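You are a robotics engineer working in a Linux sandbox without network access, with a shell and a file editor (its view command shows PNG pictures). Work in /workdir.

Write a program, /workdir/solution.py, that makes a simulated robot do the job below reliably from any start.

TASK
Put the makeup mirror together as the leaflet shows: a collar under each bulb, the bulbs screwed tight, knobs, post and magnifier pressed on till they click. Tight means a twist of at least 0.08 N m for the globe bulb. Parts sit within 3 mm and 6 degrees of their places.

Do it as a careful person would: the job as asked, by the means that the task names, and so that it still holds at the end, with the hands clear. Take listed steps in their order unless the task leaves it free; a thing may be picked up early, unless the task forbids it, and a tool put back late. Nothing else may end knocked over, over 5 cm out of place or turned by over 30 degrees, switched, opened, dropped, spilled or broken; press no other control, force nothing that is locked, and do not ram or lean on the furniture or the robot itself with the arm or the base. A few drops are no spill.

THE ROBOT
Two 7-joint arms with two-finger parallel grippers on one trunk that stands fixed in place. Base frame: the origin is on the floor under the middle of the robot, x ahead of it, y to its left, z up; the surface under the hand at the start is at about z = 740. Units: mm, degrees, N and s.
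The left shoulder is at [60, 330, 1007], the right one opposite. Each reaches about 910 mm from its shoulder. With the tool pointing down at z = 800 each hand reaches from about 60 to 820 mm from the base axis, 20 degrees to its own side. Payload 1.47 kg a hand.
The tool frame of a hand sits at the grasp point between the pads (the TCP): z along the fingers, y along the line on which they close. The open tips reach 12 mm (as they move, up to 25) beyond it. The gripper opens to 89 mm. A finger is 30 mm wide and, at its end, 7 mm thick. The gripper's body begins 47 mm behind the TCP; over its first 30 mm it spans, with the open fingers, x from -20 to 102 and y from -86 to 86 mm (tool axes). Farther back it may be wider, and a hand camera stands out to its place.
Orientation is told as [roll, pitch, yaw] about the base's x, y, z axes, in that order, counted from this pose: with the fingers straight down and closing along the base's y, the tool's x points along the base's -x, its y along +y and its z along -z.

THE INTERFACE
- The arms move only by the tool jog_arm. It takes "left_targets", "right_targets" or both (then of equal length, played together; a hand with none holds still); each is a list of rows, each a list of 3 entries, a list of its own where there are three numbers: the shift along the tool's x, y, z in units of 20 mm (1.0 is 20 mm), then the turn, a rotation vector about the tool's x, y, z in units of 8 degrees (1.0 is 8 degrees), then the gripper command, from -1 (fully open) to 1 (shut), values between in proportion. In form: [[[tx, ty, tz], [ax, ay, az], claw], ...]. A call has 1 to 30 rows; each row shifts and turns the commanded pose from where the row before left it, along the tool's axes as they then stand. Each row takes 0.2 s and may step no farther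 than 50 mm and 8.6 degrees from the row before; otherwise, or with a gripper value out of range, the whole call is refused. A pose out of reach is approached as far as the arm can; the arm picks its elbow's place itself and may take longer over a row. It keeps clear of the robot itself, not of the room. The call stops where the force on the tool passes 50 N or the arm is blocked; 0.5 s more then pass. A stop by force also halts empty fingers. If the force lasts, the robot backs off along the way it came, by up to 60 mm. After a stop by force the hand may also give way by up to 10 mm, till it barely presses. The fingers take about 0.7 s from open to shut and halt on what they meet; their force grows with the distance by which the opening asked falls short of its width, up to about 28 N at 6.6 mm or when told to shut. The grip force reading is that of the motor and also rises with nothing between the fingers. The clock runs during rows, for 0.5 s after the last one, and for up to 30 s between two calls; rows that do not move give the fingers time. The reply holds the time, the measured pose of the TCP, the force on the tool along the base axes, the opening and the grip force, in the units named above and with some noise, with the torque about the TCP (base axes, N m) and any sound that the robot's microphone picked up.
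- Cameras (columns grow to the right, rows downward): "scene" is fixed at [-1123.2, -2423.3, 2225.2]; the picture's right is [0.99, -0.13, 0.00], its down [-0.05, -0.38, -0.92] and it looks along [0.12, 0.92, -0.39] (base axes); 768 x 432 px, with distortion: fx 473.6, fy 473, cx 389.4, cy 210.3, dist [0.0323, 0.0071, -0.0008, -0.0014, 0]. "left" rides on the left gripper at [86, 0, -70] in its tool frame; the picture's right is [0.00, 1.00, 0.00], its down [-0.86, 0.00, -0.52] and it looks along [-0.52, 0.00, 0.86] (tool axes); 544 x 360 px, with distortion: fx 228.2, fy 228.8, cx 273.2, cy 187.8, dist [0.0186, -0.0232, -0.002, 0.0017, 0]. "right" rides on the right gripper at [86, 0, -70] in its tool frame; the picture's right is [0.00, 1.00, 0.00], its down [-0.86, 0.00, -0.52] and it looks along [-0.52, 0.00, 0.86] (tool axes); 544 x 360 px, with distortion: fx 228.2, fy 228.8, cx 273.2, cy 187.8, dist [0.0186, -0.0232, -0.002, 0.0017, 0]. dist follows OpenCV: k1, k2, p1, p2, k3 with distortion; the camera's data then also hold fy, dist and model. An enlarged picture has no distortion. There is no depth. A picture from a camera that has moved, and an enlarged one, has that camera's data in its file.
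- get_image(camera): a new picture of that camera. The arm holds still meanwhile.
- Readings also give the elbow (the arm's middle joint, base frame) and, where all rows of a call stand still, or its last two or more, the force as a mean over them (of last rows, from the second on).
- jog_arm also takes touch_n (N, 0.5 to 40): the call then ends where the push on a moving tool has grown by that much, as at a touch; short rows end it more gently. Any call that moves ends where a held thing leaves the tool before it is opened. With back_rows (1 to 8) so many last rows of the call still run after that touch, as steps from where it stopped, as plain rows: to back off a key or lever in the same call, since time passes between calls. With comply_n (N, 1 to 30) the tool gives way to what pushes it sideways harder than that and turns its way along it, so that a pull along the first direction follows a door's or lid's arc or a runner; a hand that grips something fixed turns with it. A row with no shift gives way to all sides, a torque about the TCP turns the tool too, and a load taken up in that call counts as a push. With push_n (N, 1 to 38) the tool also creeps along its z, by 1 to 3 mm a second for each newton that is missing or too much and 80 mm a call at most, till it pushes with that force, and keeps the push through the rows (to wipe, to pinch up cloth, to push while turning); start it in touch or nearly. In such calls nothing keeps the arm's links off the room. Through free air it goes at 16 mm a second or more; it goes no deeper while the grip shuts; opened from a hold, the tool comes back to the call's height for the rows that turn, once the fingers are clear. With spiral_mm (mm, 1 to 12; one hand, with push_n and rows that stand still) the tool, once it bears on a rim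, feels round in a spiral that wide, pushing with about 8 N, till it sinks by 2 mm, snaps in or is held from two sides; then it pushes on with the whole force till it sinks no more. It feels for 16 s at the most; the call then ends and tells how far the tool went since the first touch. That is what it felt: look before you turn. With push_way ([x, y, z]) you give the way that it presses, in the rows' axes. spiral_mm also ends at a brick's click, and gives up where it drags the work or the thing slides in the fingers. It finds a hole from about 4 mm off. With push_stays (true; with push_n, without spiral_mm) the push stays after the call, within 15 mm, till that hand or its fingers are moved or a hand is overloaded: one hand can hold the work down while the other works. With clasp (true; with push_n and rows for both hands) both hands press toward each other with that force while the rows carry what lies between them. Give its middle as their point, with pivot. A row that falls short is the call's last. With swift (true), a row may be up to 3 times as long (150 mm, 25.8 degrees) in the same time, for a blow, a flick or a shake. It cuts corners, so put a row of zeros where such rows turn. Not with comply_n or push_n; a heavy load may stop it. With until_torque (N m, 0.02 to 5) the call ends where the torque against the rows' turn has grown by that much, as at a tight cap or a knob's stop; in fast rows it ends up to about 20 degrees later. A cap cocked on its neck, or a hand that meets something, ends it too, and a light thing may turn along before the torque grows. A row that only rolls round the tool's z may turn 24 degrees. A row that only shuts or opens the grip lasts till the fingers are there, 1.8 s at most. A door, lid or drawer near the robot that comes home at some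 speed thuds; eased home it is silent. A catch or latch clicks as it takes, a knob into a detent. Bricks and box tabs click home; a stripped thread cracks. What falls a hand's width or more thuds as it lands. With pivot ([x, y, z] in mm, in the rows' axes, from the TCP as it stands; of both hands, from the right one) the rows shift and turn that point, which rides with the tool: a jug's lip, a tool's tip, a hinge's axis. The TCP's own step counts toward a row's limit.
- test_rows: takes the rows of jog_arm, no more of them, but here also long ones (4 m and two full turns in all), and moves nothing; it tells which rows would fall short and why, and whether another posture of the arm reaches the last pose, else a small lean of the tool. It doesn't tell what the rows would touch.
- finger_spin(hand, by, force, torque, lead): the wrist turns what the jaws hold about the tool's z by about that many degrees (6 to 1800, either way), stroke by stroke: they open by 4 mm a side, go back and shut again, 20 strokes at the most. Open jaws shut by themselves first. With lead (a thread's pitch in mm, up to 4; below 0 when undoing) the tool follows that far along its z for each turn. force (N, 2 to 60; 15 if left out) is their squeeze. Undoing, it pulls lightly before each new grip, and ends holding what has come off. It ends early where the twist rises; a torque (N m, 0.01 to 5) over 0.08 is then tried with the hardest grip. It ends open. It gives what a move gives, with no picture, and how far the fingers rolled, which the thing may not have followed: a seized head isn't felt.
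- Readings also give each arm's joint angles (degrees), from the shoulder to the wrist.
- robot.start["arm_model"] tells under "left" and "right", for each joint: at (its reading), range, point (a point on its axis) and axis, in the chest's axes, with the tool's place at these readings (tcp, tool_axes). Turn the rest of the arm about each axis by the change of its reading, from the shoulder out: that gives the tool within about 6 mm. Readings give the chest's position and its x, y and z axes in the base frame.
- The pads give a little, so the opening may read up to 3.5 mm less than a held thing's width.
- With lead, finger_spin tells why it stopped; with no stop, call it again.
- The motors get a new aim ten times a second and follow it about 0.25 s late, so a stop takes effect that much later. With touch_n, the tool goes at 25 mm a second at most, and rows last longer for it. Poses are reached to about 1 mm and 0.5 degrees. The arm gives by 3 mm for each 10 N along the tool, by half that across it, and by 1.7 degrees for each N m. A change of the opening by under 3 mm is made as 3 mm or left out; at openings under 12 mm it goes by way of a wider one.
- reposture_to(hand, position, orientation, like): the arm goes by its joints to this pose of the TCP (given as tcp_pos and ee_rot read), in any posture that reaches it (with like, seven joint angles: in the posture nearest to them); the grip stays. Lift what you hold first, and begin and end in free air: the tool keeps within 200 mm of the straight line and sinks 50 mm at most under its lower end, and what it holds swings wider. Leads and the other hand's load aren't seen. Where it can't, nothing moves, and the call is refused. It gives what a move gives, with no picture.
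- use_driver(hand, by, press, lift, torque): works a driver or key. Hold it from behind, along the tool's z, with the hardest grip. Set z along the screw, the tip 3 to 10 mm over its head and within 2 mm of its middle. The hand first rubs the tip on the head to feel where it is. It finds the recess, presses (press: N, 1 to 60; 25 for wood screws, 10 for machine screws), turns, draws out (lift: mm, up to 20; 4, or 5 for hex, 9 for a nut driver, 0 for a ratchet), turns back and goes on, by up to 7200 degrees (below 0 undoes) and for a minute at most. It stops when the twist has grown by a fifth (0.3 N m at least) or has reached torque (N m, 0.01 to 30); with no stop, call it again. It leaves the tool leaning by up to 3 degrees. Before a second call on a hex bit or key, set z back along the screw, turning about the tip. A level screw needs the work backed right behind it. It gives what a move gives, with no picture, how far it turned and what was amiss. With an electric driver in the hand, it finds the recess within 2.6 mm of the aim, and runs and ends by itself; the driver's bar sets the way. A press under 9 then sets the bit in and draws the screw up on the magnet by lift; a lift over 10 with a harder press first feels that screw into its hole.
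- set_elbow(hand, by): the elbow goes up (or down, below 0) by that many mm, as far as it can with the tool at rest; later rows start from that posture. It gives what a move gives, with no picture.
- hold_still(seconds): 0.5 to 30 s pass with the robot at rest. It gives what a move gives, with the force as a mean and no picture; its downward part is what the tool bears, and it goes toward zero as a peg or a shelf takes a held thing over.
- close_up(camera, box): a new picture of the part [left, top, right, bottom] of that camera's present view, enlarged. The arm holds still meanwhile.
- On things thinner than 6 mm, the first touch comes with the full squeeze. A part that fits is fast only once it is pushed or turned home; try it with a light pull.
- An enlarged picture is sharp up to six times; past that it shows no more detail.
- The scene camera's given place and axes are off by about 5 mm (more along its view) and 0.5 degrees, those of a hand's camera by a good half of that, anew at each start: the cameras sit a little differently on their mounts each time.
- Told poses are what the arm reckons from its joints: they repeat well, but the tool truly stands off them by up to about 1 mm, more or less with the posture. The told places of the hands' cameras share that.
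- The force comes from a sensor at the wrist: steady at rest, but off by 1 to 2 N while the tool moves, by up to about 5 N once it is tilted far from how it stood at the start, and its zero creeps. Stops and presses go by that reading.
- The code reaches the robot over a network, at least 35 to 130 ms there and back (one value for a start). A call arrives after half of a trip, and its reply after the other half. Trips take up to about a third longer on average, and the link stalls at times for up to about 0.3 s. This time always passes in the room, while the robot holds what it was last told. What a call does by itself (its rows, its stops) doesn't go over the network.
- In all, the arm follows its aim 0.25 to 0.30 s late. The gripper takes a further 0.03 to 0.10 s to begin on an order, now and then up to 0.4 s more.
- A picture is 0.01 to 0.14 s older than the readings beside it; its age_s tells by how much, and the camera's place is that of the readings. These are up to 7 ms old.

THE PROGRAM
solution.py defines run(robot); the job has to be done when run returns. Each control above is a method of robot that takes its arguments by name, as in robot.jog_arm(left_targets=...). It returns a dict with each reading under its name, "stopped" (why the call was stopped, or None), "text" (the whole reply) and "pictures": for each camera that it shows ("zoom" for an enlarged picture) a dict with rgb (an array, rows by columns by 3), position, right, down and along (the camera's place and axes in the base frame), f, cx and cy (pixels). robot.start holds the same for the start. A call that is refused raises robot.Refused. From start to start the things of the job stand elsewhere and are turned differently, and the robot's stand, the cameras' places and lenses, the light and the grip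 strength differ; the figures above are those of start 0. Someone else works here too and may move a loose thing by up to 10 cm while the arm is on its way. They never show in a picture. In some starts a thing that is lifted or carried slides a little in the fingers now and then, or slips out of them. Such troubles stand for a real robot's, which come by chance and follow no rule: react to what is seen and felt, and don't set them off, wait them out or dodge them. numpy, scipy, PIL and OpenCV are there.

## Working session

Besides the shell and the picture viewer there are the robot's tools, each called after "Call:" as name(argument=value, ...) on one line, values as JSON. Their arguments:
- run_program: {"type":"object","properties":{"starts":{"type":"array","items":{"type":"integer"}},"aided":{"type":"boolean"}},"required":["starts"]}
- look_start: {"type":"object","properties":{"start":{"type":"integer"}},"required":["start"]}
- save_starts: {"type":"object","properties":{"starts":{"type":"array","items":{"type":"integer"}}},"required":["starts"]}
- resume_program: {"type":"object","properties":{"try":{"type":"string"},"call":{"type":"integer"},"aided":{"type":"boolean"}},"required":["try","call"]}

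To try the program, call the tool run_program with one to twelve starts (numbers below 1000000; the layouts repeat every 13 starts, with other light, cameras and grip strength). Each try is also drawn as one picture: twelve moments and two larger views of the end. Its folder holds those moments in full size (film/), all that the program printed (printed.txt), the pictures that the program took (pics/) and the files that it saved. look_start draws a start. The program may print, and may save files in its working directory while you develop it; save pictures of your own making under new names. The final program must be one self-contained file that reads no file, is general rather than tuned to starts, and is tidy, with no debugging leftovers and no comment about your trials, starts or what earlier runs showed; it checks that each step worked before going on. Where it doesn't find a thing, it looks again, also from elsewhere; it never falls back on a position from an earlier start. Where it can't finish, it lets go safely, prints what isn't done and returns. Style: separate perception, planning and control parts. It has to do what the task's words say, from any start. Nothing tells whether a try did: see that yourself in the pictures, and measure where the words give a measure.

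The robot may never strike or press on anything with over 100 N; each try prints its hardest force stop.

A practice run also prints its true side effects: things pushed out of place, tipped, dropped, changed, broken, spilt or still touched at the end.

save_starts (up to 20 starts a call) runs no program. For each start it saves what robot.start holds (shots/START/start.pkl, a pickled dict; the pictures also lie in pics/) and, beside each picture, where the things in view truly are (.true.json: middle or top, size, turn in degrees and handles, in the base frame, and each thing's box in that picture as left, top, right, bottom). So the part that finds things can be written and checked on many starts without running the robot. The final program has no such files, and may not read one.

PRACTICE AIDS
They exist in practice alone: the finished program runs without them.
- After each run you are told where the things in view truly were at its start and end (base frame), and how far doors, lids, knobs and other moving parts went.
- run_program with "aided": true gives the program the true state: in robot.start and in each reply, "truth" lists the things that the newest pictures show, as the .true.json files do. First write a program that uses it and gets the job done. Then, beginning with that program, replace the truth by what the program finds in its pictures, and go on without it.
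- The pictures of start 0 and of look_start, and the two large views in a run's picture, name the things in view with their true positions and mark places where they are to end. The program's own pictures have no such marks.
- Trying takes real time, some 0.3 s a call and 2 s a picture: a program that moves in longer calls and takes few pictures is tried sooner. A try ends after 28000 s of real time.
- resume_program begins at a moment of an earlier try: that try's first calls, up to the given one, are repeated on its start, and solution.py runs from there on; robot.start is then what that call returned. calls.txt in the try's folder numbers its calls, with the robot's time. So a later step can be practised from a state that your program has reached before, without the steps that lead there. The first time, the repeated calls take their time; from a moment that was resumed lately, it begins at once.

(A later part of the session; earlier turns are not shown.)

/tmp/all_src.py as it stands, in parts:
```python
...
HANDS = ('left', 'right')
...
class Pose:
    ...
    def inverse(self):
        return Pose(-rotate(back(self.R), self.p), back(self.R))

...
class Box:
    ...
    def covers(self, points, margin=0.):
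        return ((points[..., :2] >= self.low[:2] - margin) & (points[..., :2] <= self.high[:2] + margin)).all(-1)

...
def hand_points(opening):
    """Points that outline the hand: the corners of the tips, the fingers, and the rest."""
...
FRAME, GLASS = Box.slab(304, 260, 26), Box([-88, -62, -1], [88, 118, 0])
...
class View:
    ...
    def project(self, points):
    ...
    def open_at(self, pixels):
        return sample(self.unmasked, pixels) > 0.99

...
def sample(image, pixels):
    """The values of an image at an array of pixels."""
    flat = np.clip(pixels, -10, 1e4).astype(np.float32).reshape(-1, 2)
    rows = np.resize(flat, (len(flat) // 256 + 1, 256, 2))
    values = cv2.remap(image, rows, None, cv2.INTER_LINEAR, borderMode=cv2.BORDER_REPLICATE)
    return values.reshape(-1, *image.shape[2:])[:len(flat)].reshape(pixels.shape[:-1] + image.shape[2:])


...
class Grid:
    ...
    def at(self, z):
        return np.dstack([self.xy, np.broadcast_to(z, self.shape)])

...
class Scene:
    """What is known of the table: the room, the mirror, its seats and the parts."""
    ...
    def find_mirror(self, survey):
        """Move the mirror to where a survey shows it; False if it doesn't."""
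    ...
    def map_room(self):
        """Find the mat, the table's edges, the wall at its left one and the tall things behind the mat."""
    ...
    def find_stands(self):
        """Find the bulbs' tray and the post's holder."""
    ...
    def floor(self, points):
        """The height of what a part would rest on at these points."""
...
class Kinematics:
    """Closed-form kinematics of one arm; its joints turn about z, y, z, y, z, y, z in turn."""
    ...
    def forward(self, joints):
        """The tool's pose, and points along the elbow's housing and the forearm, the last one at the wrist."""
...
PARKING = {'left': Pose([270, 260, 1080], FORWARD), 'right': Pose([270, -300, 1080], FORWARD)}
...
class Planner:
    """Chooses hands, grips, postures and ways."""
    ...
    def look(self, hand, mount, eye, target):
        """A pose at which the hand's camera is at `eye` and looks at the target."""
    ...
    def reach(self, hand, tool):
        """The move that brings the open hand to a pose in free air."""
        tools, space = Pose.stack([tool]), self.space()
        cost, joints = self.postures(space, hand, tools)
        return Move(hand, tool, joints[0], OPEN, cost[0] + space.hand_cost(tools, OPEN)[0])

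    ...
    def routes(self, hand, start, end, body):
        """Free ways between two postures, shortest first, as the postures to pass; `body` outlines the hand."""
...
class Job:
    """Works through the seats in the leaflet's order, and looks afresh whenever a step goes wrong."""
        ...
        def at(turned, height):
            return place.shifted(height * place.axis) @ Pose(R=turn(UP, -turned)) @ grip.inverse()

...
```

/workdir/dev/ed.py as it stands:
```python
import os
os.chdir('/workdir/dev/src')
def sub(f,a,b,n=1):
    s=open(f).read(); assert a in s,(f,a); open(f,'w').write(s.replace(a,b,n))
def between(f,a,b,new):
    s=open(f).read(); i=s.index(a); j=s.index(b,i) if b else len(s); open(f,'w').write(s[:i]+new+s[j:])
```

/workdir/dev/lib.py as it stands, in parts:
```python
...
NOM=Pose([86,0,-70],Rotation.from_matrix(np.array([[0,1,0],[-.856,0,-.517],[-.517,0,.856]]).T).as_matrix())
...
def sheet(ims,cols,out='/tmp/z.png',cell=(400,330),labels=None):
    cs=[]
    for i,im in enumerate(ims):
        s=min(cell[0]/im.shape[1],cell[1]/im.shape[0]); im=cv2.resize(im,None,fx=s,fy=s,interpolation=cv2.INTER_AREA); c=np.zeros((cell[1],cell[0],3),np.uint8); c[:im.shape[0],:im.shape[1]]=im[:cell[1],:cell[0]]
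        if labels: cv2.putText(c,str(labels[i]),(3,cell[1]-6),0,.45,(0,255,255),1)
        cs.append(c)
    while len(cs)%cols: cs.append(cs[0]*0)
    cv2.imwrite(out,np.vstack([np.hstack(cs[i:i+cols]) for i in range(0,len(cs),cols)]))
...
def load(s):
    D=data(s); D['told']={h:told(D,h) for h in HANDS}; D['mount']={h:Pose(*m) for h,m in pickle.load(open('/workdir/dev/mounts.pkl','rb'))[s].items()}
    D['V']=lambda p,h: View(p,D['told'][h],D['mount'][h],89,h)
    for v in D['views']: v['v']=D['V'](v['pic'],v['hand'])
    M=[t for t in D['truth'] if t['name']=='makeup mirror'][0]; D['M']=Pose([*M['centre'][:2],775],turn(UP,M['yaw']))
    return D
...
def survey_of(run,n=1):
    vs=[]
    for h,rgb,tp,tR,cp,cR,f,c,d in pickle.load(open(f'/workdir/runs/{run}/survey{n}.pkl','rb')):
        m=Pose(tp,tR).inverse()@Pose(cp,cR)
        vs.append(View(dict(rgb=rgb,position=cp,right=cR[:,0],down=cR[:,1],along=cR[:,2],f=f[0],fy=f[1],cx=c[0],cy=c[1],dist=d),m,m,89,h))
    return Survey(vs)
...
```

View /tmp/z.png

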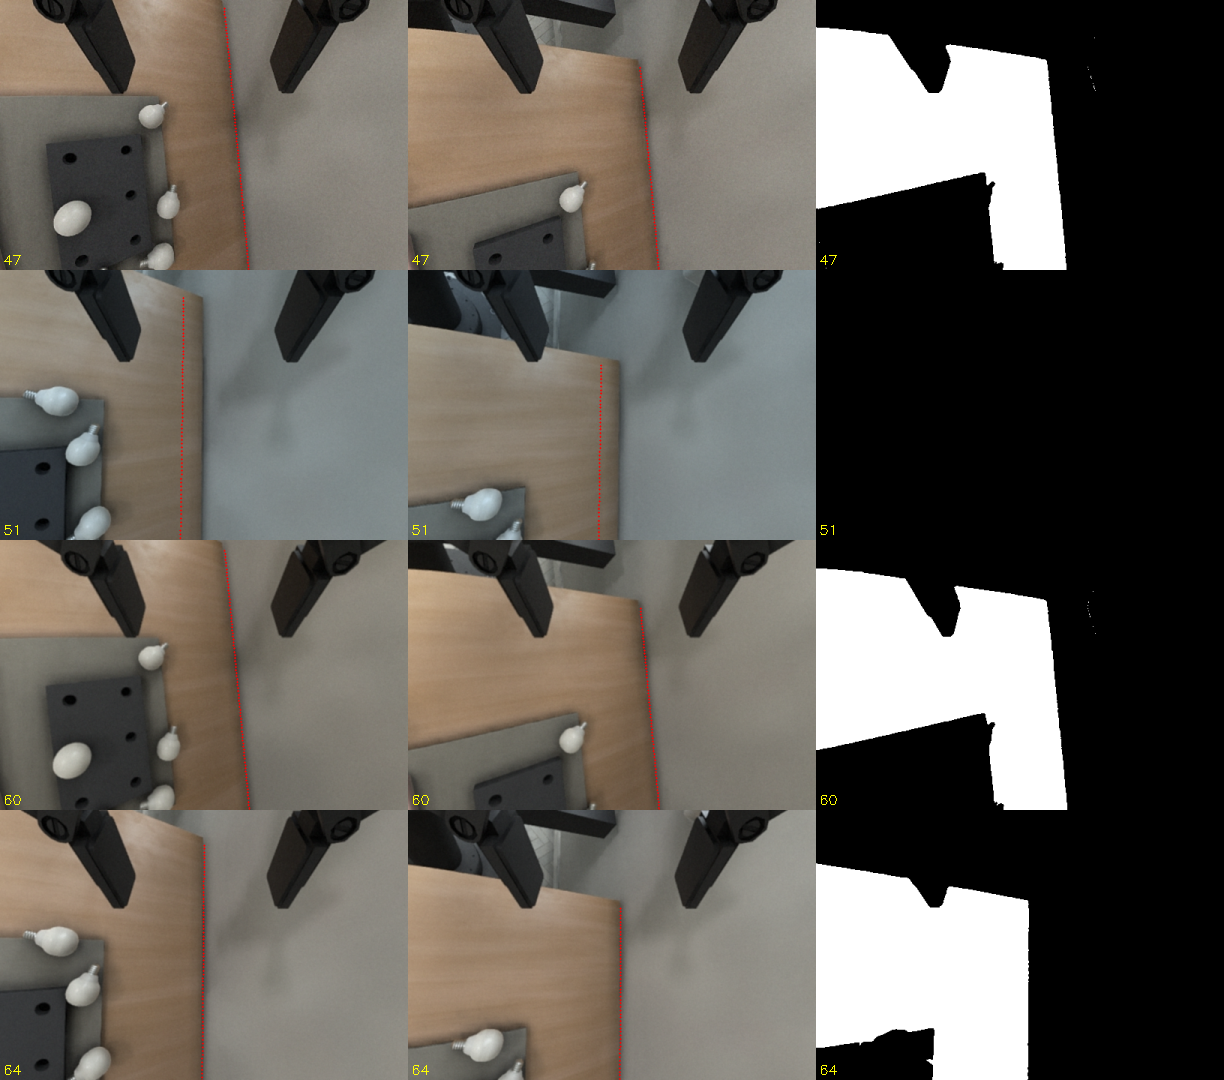

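```bash
cd /workdir; ls shots | tr '\n' ' '; cat > /tmp/p3.py <<'E'
exec(open('/workdir/dev/lib.py').read())
note=lambda *a:None
out=[]
for d in sorted(glob.glob('/workdir/runs/01[45]_start*/survey1.pkl')):
    run=d.split('/')[-2]; s=int(run[9:]); S=survey_of(run); C=Scene(); C.survey=S; C.map_room(); C.find_mirror(S); C.find_stands()
    P=S.grid.at(0).reshape(-1,3)[::3].astype(float); P[:,2]=C.floor(P); loc=C.mat.inverse()(P)
    sets=dict(mat=P[np.abs(P[:,2]-749)<1],wood=P[(P[:,2]<741)&C.table.covers(loc,-20)&(loc[:,1]<160)],pink=P[(P[:,2]>770)&~GLASS.covers(C.mirror.inverse()(P),5)],tray=P[np.abs(P[:,2]-767)<1])
    for h in HANDS:
        o=f'{s} {h[0]}'; vs=[v for v in S.views if v.hand==h]; ref=None
        for k,Q in sets.items():
            c=np.vstack([sample(v.rgb.astype(np.float32),v.project(Q))[v.open_at(v.project(Q))] for v in vs])
            if len(c)<50: continue
            r,g,b=np.median(np.log(c+8),0); x=np.array([r-g,g-b,g])
            o+=f' {k} {x-(ref if ref is not None else 0)}'
            if ref is None: ref=x
        r,g,b=np.moveaxis(np.log(ndimage.gaussian_filter(np.array([v.rgb for v in vs],np.float32),(0,1,1,0))+8),-1,0); red,yellow=r-g,g-b; lit=(g>np.median(g)-.4)&(np.maximum(r,b)<5.5)
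        lo,hi=np.percentile(red[lit],[10,30]); neutral=lit&(red>lo)&(red<hi)
        for _ in range(6):
            grey=np.array([red[neutral].mean(),yellow[neutral].mean()]); neutral=lit&(np.hypot(red-grey[0],yellow-grey[1])<.07)
        print(o,'new',np.r_[grey,np.median(g[neutral])]-ref,round(neutral.sum()/lit.sum(),2))
E
python3 /tmp/p3.py
```

```text
0 1 10 11 12 2 3 4 5 6 7 8 9 39 l mat [-0.02  0.04  5.17] wood [0.15 0.12 0.16] pink [ 0.07 -0.03  0.35] tray [-0.04 -0.08 -0.57] new [ 0.   -0.01  0.13] 0.66
39 r mat [0.1  0.11 4.68] wood [0.13 0.11 0.31] pink [ 0.12 -0.05  0.18] tray [-0.04 -0.1  -0.7 ] new [-0.03 -0.03  0.15] 0.45
40 l mat [0.05 0.08 4.78] wood [0.15 0.12 0.04] pink [ 0.13 -0.04  0.25] tray [-0.04 -0.1  -0.61] new [-0.01 -0.02  0.16] 0.53
40 r mat [-0.04  0.05  4.72] wood [0.14 0.11 0.28] pink [ 0.13 -0.04  0.09] tray [-0.03 -0.08 -0.95] new [-0.02 -0.02  0.12] 0.51
41 l mat [0.04 0.08 4.65] wood [0.14 0.12 0.2 ] pink [ 0.12 -0.04  0.37] tray [-0.04 -0.09 -0.51] new [-0.01 -0.02  0.26] 0.49
41 r mat [0.05 0.08 4.67] wood [0.14 0.12 0.26] pink [ 0.13 -0.04  0.14] tray [-0.04 -0.08 -0.77] new [-0.03 -0.02  0.13] 0.46
43 l mat [0.03 0.09 4.73] wood [0.14 0.12 0.23] pink [ 0.12 -0.04  0.31] tray [-0.04 -0.09 -0.54] new [-0.01 -0.02  0.2 ] 0.48
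43 r mat [0.04 0.11 4.76] wood [0.13 0.11 0.32] pink [ 0.12 -0.05  0.16] tray [-0.05 -0.1  -0.73] new [-0.03 -0.03  0.16] 0.45
44 l mat [0.03 0.09 4.83] wood [0.15 0.12 0.13] pink [ 0.11 -0.04  0.38] tray [-0.03 -0.09 -0.59] new [-0.   -0.01  0.15] 0.55
44 r mat [0.07 0.08 4.71] wood [0.13 0.11 0.34] pink [ 0.12 -0.05  0.24] tray [-0.05 -0.09 -0.81] new [-0.03 -0.03  0.15] 0.49
45 l mat [0.05 0.08 4.65] wood [0.14 0.11 0.23] pink [ 0.12 -0.03  0.35] tray [-0.04 -0.09 -0.54] new [-0.01 -0.01  0.24] 0.48
45 r mat [0.09 0.11 4.84] wood [0.13 0.12 0.29] pink [ 0.13 -0.04  0.17] tray [-0.04 -0.09 -0.75] new [-0.03 -0.02  0.12] 0.45
46 l mat [0.03 0.07 4.88] wood [0.13 0.1  0.15] pink [ 0.13 -0.05  0.24] tray [-0.04 -0.1  -0.63] new [-0.01 -0.03  0.15] 0.59
46 r mat [0.02 0.07 5.01] wood [0.14 0.12 0.27] pink [ 0.14 -0.04  0.12] tray [-0.   -0.09 -0.96] new [-0.02 -0.02  0.09] 0.57
47 l mat [0.03 0.07 4.62] wood [0.15 0.13 0.13] pink [ 0.11 -0.03  0.4 ] tray [-0.04 -0.09 -0.57] new [-0.01 -0.02  0.25] 0.5
47 r mat [0.05 0.07 4.88] wood [0.13 0.12 0.3 ] pink [ 0.12 -0.04  0.15] tray [-0.04 -0.09 -0.83] new [-0.03 -0.02  0.11] 0.47
48 l mat [0.04 0.09 4.79] wood [0.15 0.13 0.13] pink [ 0.12 -0.03  0.37] tray [-0.04 -0.09 -0.54] new [-0.01 -0.01  0.18] 0.53
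48 r mat [0.05 0.09 4.76] wood [0.13 0.11 0.35] pink [ 0.13 -0.04  0.23] tray [-0.04 -0.09 -0.75] new [-0.02 -0.02  0.15] 0.47
49 l mat [0.04 0.08 4.64] wood [0.14 0.12 0.27] pink [ 0.13 -0.03  0.27] tray [-0.04 -0.09 -0.6 ] new [-0.01 -0.01  0.16] 0.52
49 r mat [0.04 0.1  4.69] wood [0.15 0.12 0.29] pink [ 0.13 -0.03  0.1 ] new [-0.03 -0.02  0.21] 0.46
50 l mat [0.08 0.12 4.72] wood [0.15 0.11 0.14] pink [ 0.13 -0.05  0.26] tray [-0.04 -0.1  -0.6 ] new [-0.01 -0.03  0.22] 0.51
50 r mat [0.02 0.08 4.72] wood [0.15 0.11 0.29] pink [ 0.13 -0.04  0.1 ] tray [-0.03 -0.07 -0.95] new [-0.02 -0.02  0.12] 0.51
51 l mat [-0.07  0.    4.73] wood [0.15 0.12 0.13] pink [ 0.12 -0.04  0.35] tray [-0.04 -0.09 -0.59] new [-0.   -0.01  0.16] 0.55
51 r mat [-0.03  0.03  4.84] wood [0.14 0.11 0.25] pink [ 0.13 -0.04  0.19] tray [-0.04 -0.09 -0.73] new [-0.01 -0.02  0.1 ] 0.47
52 l mat [0.04 0.06 4.59] wood [0.14 0.13 0.22] pink [ 0.13 -0.03  0.38] tray [-0.04 -0.09 -0.6 ] new [-0.01 -0.01  0.2 ] 0.49
52 r mat [0.04 0.05 4.64] wood [0.14 0.11 0.3 ] pink [ 0.13 -0.04  0.2 ] tray [-0.04 -0.1  -0.74] new [-0.02 -0.02  0.12] 0.45
53 l mat [0.06 0.11 4.72] wood [0.14 0.12 0.08] pink [ 0.12 -0.04  0.28] tray [-0.05 -0.1  -0.6 ] new [-0.01 -0.02  0.17] 0.54
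53 r mat [0.09 0.14 4.75] wood [0.15 0.11 0.25] pink [ 0.13 -0.04  0.1 ] tray [-0.02 -0.07 -0.87] new [-0.02 -0.02  0.11] 0.51
55 l mat [0.05 0.08 4.72] wood [0.15 0.13 0.1 ] pink [ 0.11 -0.04  0.42] tray [-0.04 -0.09 -0.53] new [-0.01 -0.01  0.2 ] 0.52
55 r mat [0.04 0.11 4.77] wood [0.13 0.12 0.32] pink [ 0.13 -0.04  0.18] tray [-0.04 -0.09 -0.8 ] new [-0.03 -0.02  0.16] 0.47
56 l mat [0.02 0.08 4.73] wood [0.14 0.12 0.24] pink [ 0.12 -0.04  0.32] tray [-0.04 -0.08 -0.56] new [-0.01 -0.02  0.17] 0.48
56 r mat [0.08 0.12 4.74] wood [0.14 0.11 0.3 ] pink [ 0.13 -0.04  0.23] tray [-0.04 -0.09 -0.56] new [-0.02 -0.02  0.11] 0.46
57 l mat [0.07 0.11 4.72] wood [0.14 0.12 0.11] pink [ 0.13 -0.04  0.33] tray [-0.03 -0.09 -0.6 ] new [-0.   -0.02  0.15] 0.54
57 r mat [0.04 0.06 4.68] wood [0.14 0.11 0.34] pink [ 0.13 -0.04  0.21] tray [-0.04 -0.1  -0.75] new [-0.02 -0.03  0.16] 0.49
58 l mat [0.07 0.12 4.72] wood [0.14 0.11 0.23] pink [ 0.12 -0.04  0.35] tray [-0.04 -0.09 -0.53] new [-0.01 -0.01  0.24] 0.47
58 r mat [0.07 0.11 4.69] wood [0.13 0.12 0.28] pink [ 0.12 -0.04  0.16] tray [-0.05 -0.09 -0.75] new [-0.03 -0.02  0.14] 0.45
59 l mat [0.08 0.12 4.69] wood [0.13 0.1  0.14] pink [ 0.13 -0.05  0.22] tray [-0.04 -0.1  -0.64] new [-0.01 -0.02  0.15] 0.57
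59 r mat [0.07 0.11 4.73] wood [0.15 0.11 0.25] pink [ 0.13 -0.04  0.13] tray [ 0.01 -0.09 -1.  ] new [-0.02 -0.02  0.08] 0.53
60 l mat [0.03 0.08 4.59] wood [0.15 0.13 0.14] pink [ 0.12 -0.03  0.4 ] tray [-0.04 -0.08 -0.57] new [-0.01 -0.01  0.25] 0.5
60 r mat [-0.02  0.05  4.79] wood [0.14 0.11 0.31] pink [ 0.13 -0.04  0.13] tray [-0.05 -0.09 -0.9 ] new [-0.03 -0.02  0.13] 0.47
61 l mat [0.02 0.06 4.72] wood [0.15 0.13 0.16] pink [ 0.12 -0.04  0.38] tray [-0.04 -0.09 -0.55] new [-0.01 -0.01  0.2 ] 0.51
61 r mat [0.05 0.07 4.66] wood [0.14 0.11 0.3 ] pink [ 0.12 -0.05  0.19] tray [-0.05 -0.1  -0.73] new [-0.03 -0.03  0.16] 0.46
62 l mat [0.03 0.07 4.71] wood [0.13 0.12 0.28] pink [ 0.13 -0.03  0.25] tray [-0.05 -0.09 -0.6 ] new [-0.01 -0.01  0.17] 0.53
62 r mat [0.11 0.13 4.75] wood [0.14 0.12 0.25] pink [ 0.14 -0.04  0.09] new [-0.03 -0.02  0.16] 0.47
63 l mat [0.06 0.09 4.62] wood [0.14 0.11 0.13] pink [ 0.12 -0.05  0.29] tray [-0.04 -0.1  -0.62] new [-0.01 -0.03  0.19] 0.51
63 r mat [0.04 0.08 4.82] wood [0.15 0.11 0.28] pink [ 0.13 -0.04  0.14] tray [-0.03 -0.09 -0.84] new [-0.02 -0.02  0.11] 0.51
64 l mat [0.02 0.07 4.69] wood [0.15 0.13 0.1 ] pink [ 0.13 -0.04  0.34] tray [-0.04 -0.09 -0.59] new [-0.   -0.01  0.21] 0.55
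64 r mat [0.06 0.11 4.74] wood [0.14 0.11 0.27] pink [ 0.13 -0.04  0.2 ] tray [-0.04 -0.09 -0.72] new [-0.02 -0.02  0.11] 0.48
```

```bash
cd /workdir; cat > /tmp/e4.py <<'E'
exec(open('/workdir/dev/ed.py').read())
between('22_survey.py','''        """Masks of wood, pink''','''        dark = np.clip(2 *''','''        """Masks of wood, pink, gold and dark for the pictures of one camera, measured against its own grey.

        Grey is the least red of the colours that fill much of the pictures.
        """
        r, g, b = np.moveaxis(np.log(ndimage.gaussian_filter(pictures, (0, 1, 1, 0)) + 8), -1, 0)
        red, yellow = r - g, g - b
        lit = (g > np.median(g) - 0.4) & (np.maximum(r, b) < 5.55)
        neutral = lit & (np.digitize(red, np.percentile(red[lit], [10, 30])) == 1)
        for _ in range(6):
            red, yellow = red - red[neutral].mean(), yellow - yellow[neutral].mean()
            neutral = lit & (np.hypot(red, yellow) < 0.07)
''')
E
python3 /tmp/e4.py; python3 dev/build.py; cat /tmp/cache2.py
```

```text
2114 lines
undefined set() unused {'os', 'SHAFT'}
unused methods []
long []
exec(open('/workdir/dev/lib.py').read())
os.chdir('/tmp')
def note(*a):
    if a[0]=='holder': print('   ',' '.join('%.2f'%x if isinstance(x,float) else str(x) for x in a))
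for run in sys.argv[1:]:
    s=int(run.split('start')[1]); t=time.time()
    sv=survey_of(run); C=Scene(); zs=[loadpic(p) for n,k,p in run_pics(run) if k=='close_up' and n<200]
    M=pickle.load(open(f'/workdir/runs/{run}/mounts.pkl','rb'))
    def closer(pt):
        h='right' if pt[1]<0 else 'left'; m=M[h]
        for z in zs:
            c=camera_pose(z); l=c.inverse()(pt); px=l[:2]/l[2]*z['f']+[z['cx'],z['cy']]
            if l[2]>200 and np.linalg.norm(px-[272,180])<70: return [View(z,Pose(m[0],m[1]),Pose(m[2],m[3]),89,h)]
        return []
    C.update(sv,closer)
    print(s,s%13,{k.name:C.missing(k) for k in LEAFLET_ORDER if C.missing(k)},round(time.time()-t))
    pickle.dump(dict(room=C.room,table=(C.table.low,C.table.high),poses={k:(getattr(C,k).p,getattr(C,k).R) for k in('mat','mirror','tray','holder') if getattr(C,k)},things=[(t.kind.name,t.pose.p,t.pose.R) for t in C.things]),open(f'/tmp/scene{s}.pkl','wb'))
```

Call:
save_starts(starts=[1001,1014,1027,1040,1053,1066,1079,1092,1105,1118,1131,1144,1157,1170,1183,1196,1209,1222,1235,1248])

```text
shots/1001: start.pkl, pics/000_scene.true.json, pics/000_right.true.json, pics/000_left.true.json
shots/1014: start.pkl, pics/000_scene.true.json, pics/000_right.true.json, pics/000_left.true.json
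shots/1027: start.pkl, pics/000_scene.true.json, pics/000_right.true.json, pics/000_left.true.json
shots/1040: start.pkl, pics/000_scene.true.json, pics/000_right.true.json, pics/000_left.true.json
shots/1053: start.pkl, pics/000_scene.true.json, pics/000_right.true.json, pics/000_left.true.json
shots/1066: start.pkl, pics/000_scene.true.json, pics/000_right.true.json, pics/000_left.true.json
shots/1079: start.pkl, pics/000_scene.true.json, pics/000_right.true.json, pics/000_left.true.json
shots/1092: start.pkl, pics/000_scene.true.json, pics/000_right.true.json, pics/000_left.true.json
shots/1105: start.pkl, pics/000_scene.true.json, pics/000_right.true.json, pics/000_left.true.json
shots/1118: start.pkl, pics/000_scene.true.json, pics/000_right.true.json, pics/000_left.true.json
shots/1131: start.pkl, pics/000_scene.true.json, pics/000_right.true.json, pics/000_left.true.json
shots/1144: start.pkl, pics/000_scene.true.json, pics/000_right.true.json, pics/000_left.true.json
shots/1157: start.pkl, pics/000_scene.true.json, pics/000_right.true.json, pics/000_left.true.json
shots/1170: start.pkl, pics/000_scene.true.json, pics/000_right.true.json, pics/000_left.true.json
shots/1183: start.pkl, pics/000_scene.true.json, pics/000_right.true.json, pics/000_left.true.json
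shots/1196: start.pkl, pics/000_scene.true.json, pics/000_right.true.json, pics/000_left.true.json
shots/1209: start.pkl, pics/000_scene.true.json, pics/000_right.true.json, pics/000_left.true.json
shots/1222: start.pkl, pics/000_scene.true.json, pics/000_right.true.json, pics/000_left.true.json
shots/1235: start.pkl, pics/000_scene.true.json, pics/000_right.true.json, pics/000_left.true.json
shots/1248: start.pkl, pics/000_scene.true.json, pics/000_right.true.json, pics/000_left.true.json
```

```bash
cd /workdir; cat > /tmp/p4.py <<'E'
exec(open('/workdir/dev/lib.py').read())
ims=[];lab=[]
def stats(p):
    im=cv2.imread(p).astype(np.float32); g=im.mean(-1); n=np.median(np.abs(g-cv2.GaussianBlur(g,(0,0),1.5)))*1.48
    a=np.abs(cv2.Sobel(cv2.GaussianBlur(g,(0,0),.5),-1,1,0)); b=np.abs(cv2.Sobel(cv2.GaussianBlur(g,(0,0),2),-1,1,0))
    l=np.log(im+8); return np.array([np.median(g),np.percentile(l[...,2]-l[...,1],25),n,np.percentile(a,99.8)/np.percentile(b,99.8),(im.max(-1)>252).mean()])
A=[]
for d in sorted(glob.glob('/workdir/shots/1???')):
    for h in HANDS:
        p=f'{d}/pics/000_{h}.png'; A.append(stats(p)); ims.append(cv2.imread(p)); lab.append(d[-4:]+h[0])
B=[stats(p) for p in glob.glob('/workdir/runs/01[45]*/pics/000_[lr]*.png')]
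for X in A,B: print(np.percentile(X,[0,10,50,90,100],axis=0).T)
sheet(ims,8,cell=(160,106),labels=lab)
E
python3 /tmp/p4.py
```

```text
[[106.67 117.57 132.33 154.2  172.67]
 [ -0.06  -0.01   0.03   0.06   0.1 ]
 [  0.94   1.02   1.55   2.49   2.88]
 [  1.69   1.75   1.97   2.22   2.35]
 [  0.     0.     0.     0.     0.01]]
[[111.67 117.33 132.67 148.13 194.  ]
 [ -0.08  -0.02   0.03   0.07   0.08]
 [  0.88   1.09   1.54   2.39   2.56]
 [  1.63   1.73   1.98   2.21   2.32]
 [  0.     0.     0.     0.     0.29]]
```

View /tmp/z.png

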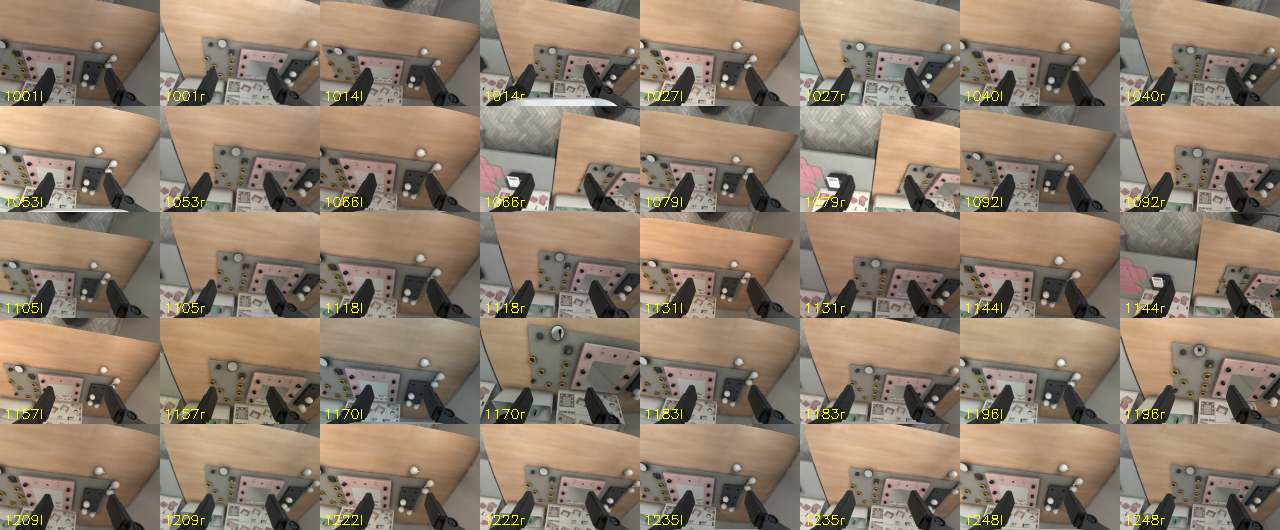

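```bash
cd /workdir; cat > /tmp/p5.py <<'E'
exec(open('/workdir/dev/lib.py').read())
for n,d in enumerate(sorted(glob.glob('/workdir/shots/*'))):
    st=pickle.load(open(d+'/start.pkl','rb')); C=Scene(); P=Planner(C,{h:Kinematics(st['arm_model'][h],np.array(st['chest position'])) for h in HANDS})
    J={h:np.array(st[h+'_joint angles']) for h in HANDS}; body=np.vstack(hand_points(89)); o=''
    def go(m):
        r=next(P.routes(m.hand,J[m.hand],m.joints,body),None); 
        path=[J[m.hand]]+(r or [])+[m.joints]; L=np.vstack([P.kinematics[m.hand].forward(np.linspace(a,b,20))[1] for a,b in zip(path,path[1:])]); J[m.hand]=m.joints
        return ' %s%.1f/%s'%(m.hand[0],m.cost,'X' if r is None else len(r))+('(%.0f,%.0f)'%(L[0,:,1].max(),L[...,1].max()) if m.hand=='left' else '')
    o+=go(P.reach('left',PARKING['left']))
    for h,ss in Job.STATIONS.items():
        for e,t in ss[:9 if n==0 else 1]: o+=go(P.look(h,NOM,np.array(e),np.array(t)))
    print(d.split('/')[-1],np.round(st['left_tcp_pos']),np.round(st['right_tcp_pos']),o)
E
python3 /tmp/p5.py > /tmp/a.txt 2>&1 & python3 /tmp/cache2.py 014_start51 014_start39 015_start56 015_start58 015_start59 015_start62 015_start64 2>&1 | grep -v holder; wait; cat /tmp/a.txt; python3 /tmp/t8.py 51 | cut -c1-250
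```

```text
51 12 {} 30
39 0 {} 29
56 4 {} 30
Traceback (most recent call last):
  File "/tmp/cache2.py", line 7, in <module>
    sv=survey_of(run); C=Scene(); zs=[loadpic(p) for n,k,p in run_pics(run) if k=='close_up' and n<200]
                                                              ~~~~~~~~^^^^^
  File "<string>", line 73, in run_pics
FileNotFoundError: [Errno 2] No such file or directory: '/workdir/runs/015_start58/calls.txt'
0 [ 439.  146. 1022.] [ 416. -203. 1017.]  l0.1/0(408,435) r1.5/0 r0.1/0 r0.1/0 r0.1/0 r0.2/0 r0.3/0 l0.5/0(341,363) l0.6/0(363,363) l0.1/X(347,370) l0.8/0(330,333) l0.5/X(333,385) l0.3/0(365,365)
1 [ 434.  163. 1040.] [ 423. -187. 1040.]  l0.1/0(422,445) r1.5/0 l0.5/0(341,363)
10 [ 398.  236. 1083.] [ 442. -137. 1051.]  l0.1/0(515,517) r1.5/0 l0.5/0(341,363)
1001 [ 447.  119. 1042.] [ 440. -215. 1070.]  l0.1/0(386,419) r1.5/0 l0.5/0(341,363)
1014 [ 386.   64. 1072.] [ 372. -274. 1092.]  l0.1/0(383,411) r1.5/0 l0.5/0(341,363)
1027 [ 445.  126. 1036.] [ 415. -205. 1078.]  l0.1/0(394,429) r1.5/0 l0.5/0(341,363)
1040 [ 454.   92. 1016.] [ 381. -262. 1098.]  l0.1/1(367,367) r1.5/0 l0.5/0(341,363)
1053 [ 448.  114. 1042.] [ 438. -306. 1032.]  l0.1/0(381,412) r1.5/0 l0.5/0(341,363)
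1066 [ 449.  113. 1008.] [ 309. -644. 1048.]  l0.1/0(379,411) r1.5/0 l0.5/0(341,363)
1079 [ 374.  116. 1066.] [ 310. -644. 1048.]  l0.1/0(429,445) r1.5/0 l0.5/0(341,363)
1092 [ 379.   99. 1097.] [ 433. -313. 1028.]  l0.1/0(414,438) r1.5/0 l0.5/0(341,363)
11 [ 430.  170. 1023.] [ 448. -119. 1056.]  l0.1/0(406,418) r1.5/0 l0.5/0(341,363)
1105 [ 370.  130. 1086.] [ 434. -311. 1049.]  l0.1/0(430,440) r1.5/0 l0.5/0(341,363)
1118 [ 448.  115. 1014.] [ 429. -319. 1062.]  l0.1/0(380,411) r1.5/0 l0.5/0(341,363)
1131 [ 370.  128. 1086.] [ 408. -296. 1029.]  l0.1/0(428,438) r1.5/0 l0.5/0(341,363)
1144 [447. 122. 998.] [ 309. -644. 1100.]  l0.1/0(385,417) r1.5/0 l0.5/0(341,363)
1157 [ 386.   66. 1074.] [ 442. -284. 1001.]  l0.1/0(384,412) r1.5/0 l0.5/0(341,363)
1170 [ 455.   86. 1023.] [ 580. -316. 1010.]  l0.1/1(364,367) r1.5/1 l0.5/0(341,363)
1183 [ 448.  116. 1051.] [ 385. -257. 1058.]  l0.1/0(382,412) r1.5/0 l0.5/0(341,363)
1196 [ 452.  101. 1030.] [ 516. -325.  995.]  l0.1/0(371,396) r1.5/0 l0.5/0(341,363)
12 [ 568.   84. 1041.] [ 433. -408. 1099.]  l0.1/0(358,366) r1.4/0 l0.5/0(341,363)
1209 [ 447.  120. 1021.] [ 408. -218. 1092.]  l0.1/0(385,419) r1.5/0 l0.5/0(341,363)
1222 [ 442.  139. 1035.] [ 406. -223. 1082.]  l0.1/0(403,433) r1.5/0 l0.5/0(341,363)
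1235 [ 447.  121. 1053.] [ 392. -246. 1078.]  l0.1/0(387,420) r1.5/0 l0.5/0(341,363)
1248 [ 454.   88. 1034.] [ 418. -263. 1077.]  l0.1/1(367,367) r1.5/0 l0.5/0(341,363)
2 [ 432.  167. 1000.] [ 424. -186. 1026.]  l0.1/0(424,445) r1.5/0 l0.5/0(341,363)
3 [ 452.  100. 1026.] [ 446. -242. 1016.]  l0.1/0(372,403) r1.5/0 l0.5/0(341,363)
4 [ 435.  159. 1016.] [ 455. -244. 1014.]  l0.1/0(418,442) r1.5/0 l0.5/0(341,363)
5 [ 359.  157. 1099.] [ 330. -625. 1048.]  l0.1/0(456,461) r1.5/0 l0.5/0(341,363)
6 [ 433.  163. 1003.] [ 430. -173. 1077.]  l0.1/0(421,443) r1.5/0 l0.5/0(341,363)
7 [ 411.  213. 1096.] [ 444. -132. 1042.]  l0.1/0(493,502) r1.5/0 l0.5/0(341,363)
8 [ 372.  120. 1092.] [ 430. -303. 1049.]  l0.1/0(422,435) r1.5/0 l0.5/0(341,363)
9 [ 459.   56. 1020.] [ 468. -345. 1029.]  l0.1/1(351,366) r1.5/0 l0.5/0(341,363)
== 51 12
col r0.2 | r0.2 | r0.2 | r1.4 | r1.6 | r1.7
kno r0.0P0 | r1.5P0
pos r0.0P0
mag r0.0P0
bul ~2l1.2S165/1 | r3.7[p50 x0 d11]S165/1 | !ROUTEl5.5[p80 x0 d11]>70>r2.2S165/1 | !ROUTEl4.7[p60 x-5 d7]S165/1 | l7.3[p100 x0 d11]>70>l2.2S165/1 | l7.5[p90 x0 d4]>70>l2.2S165/1
45 s
```

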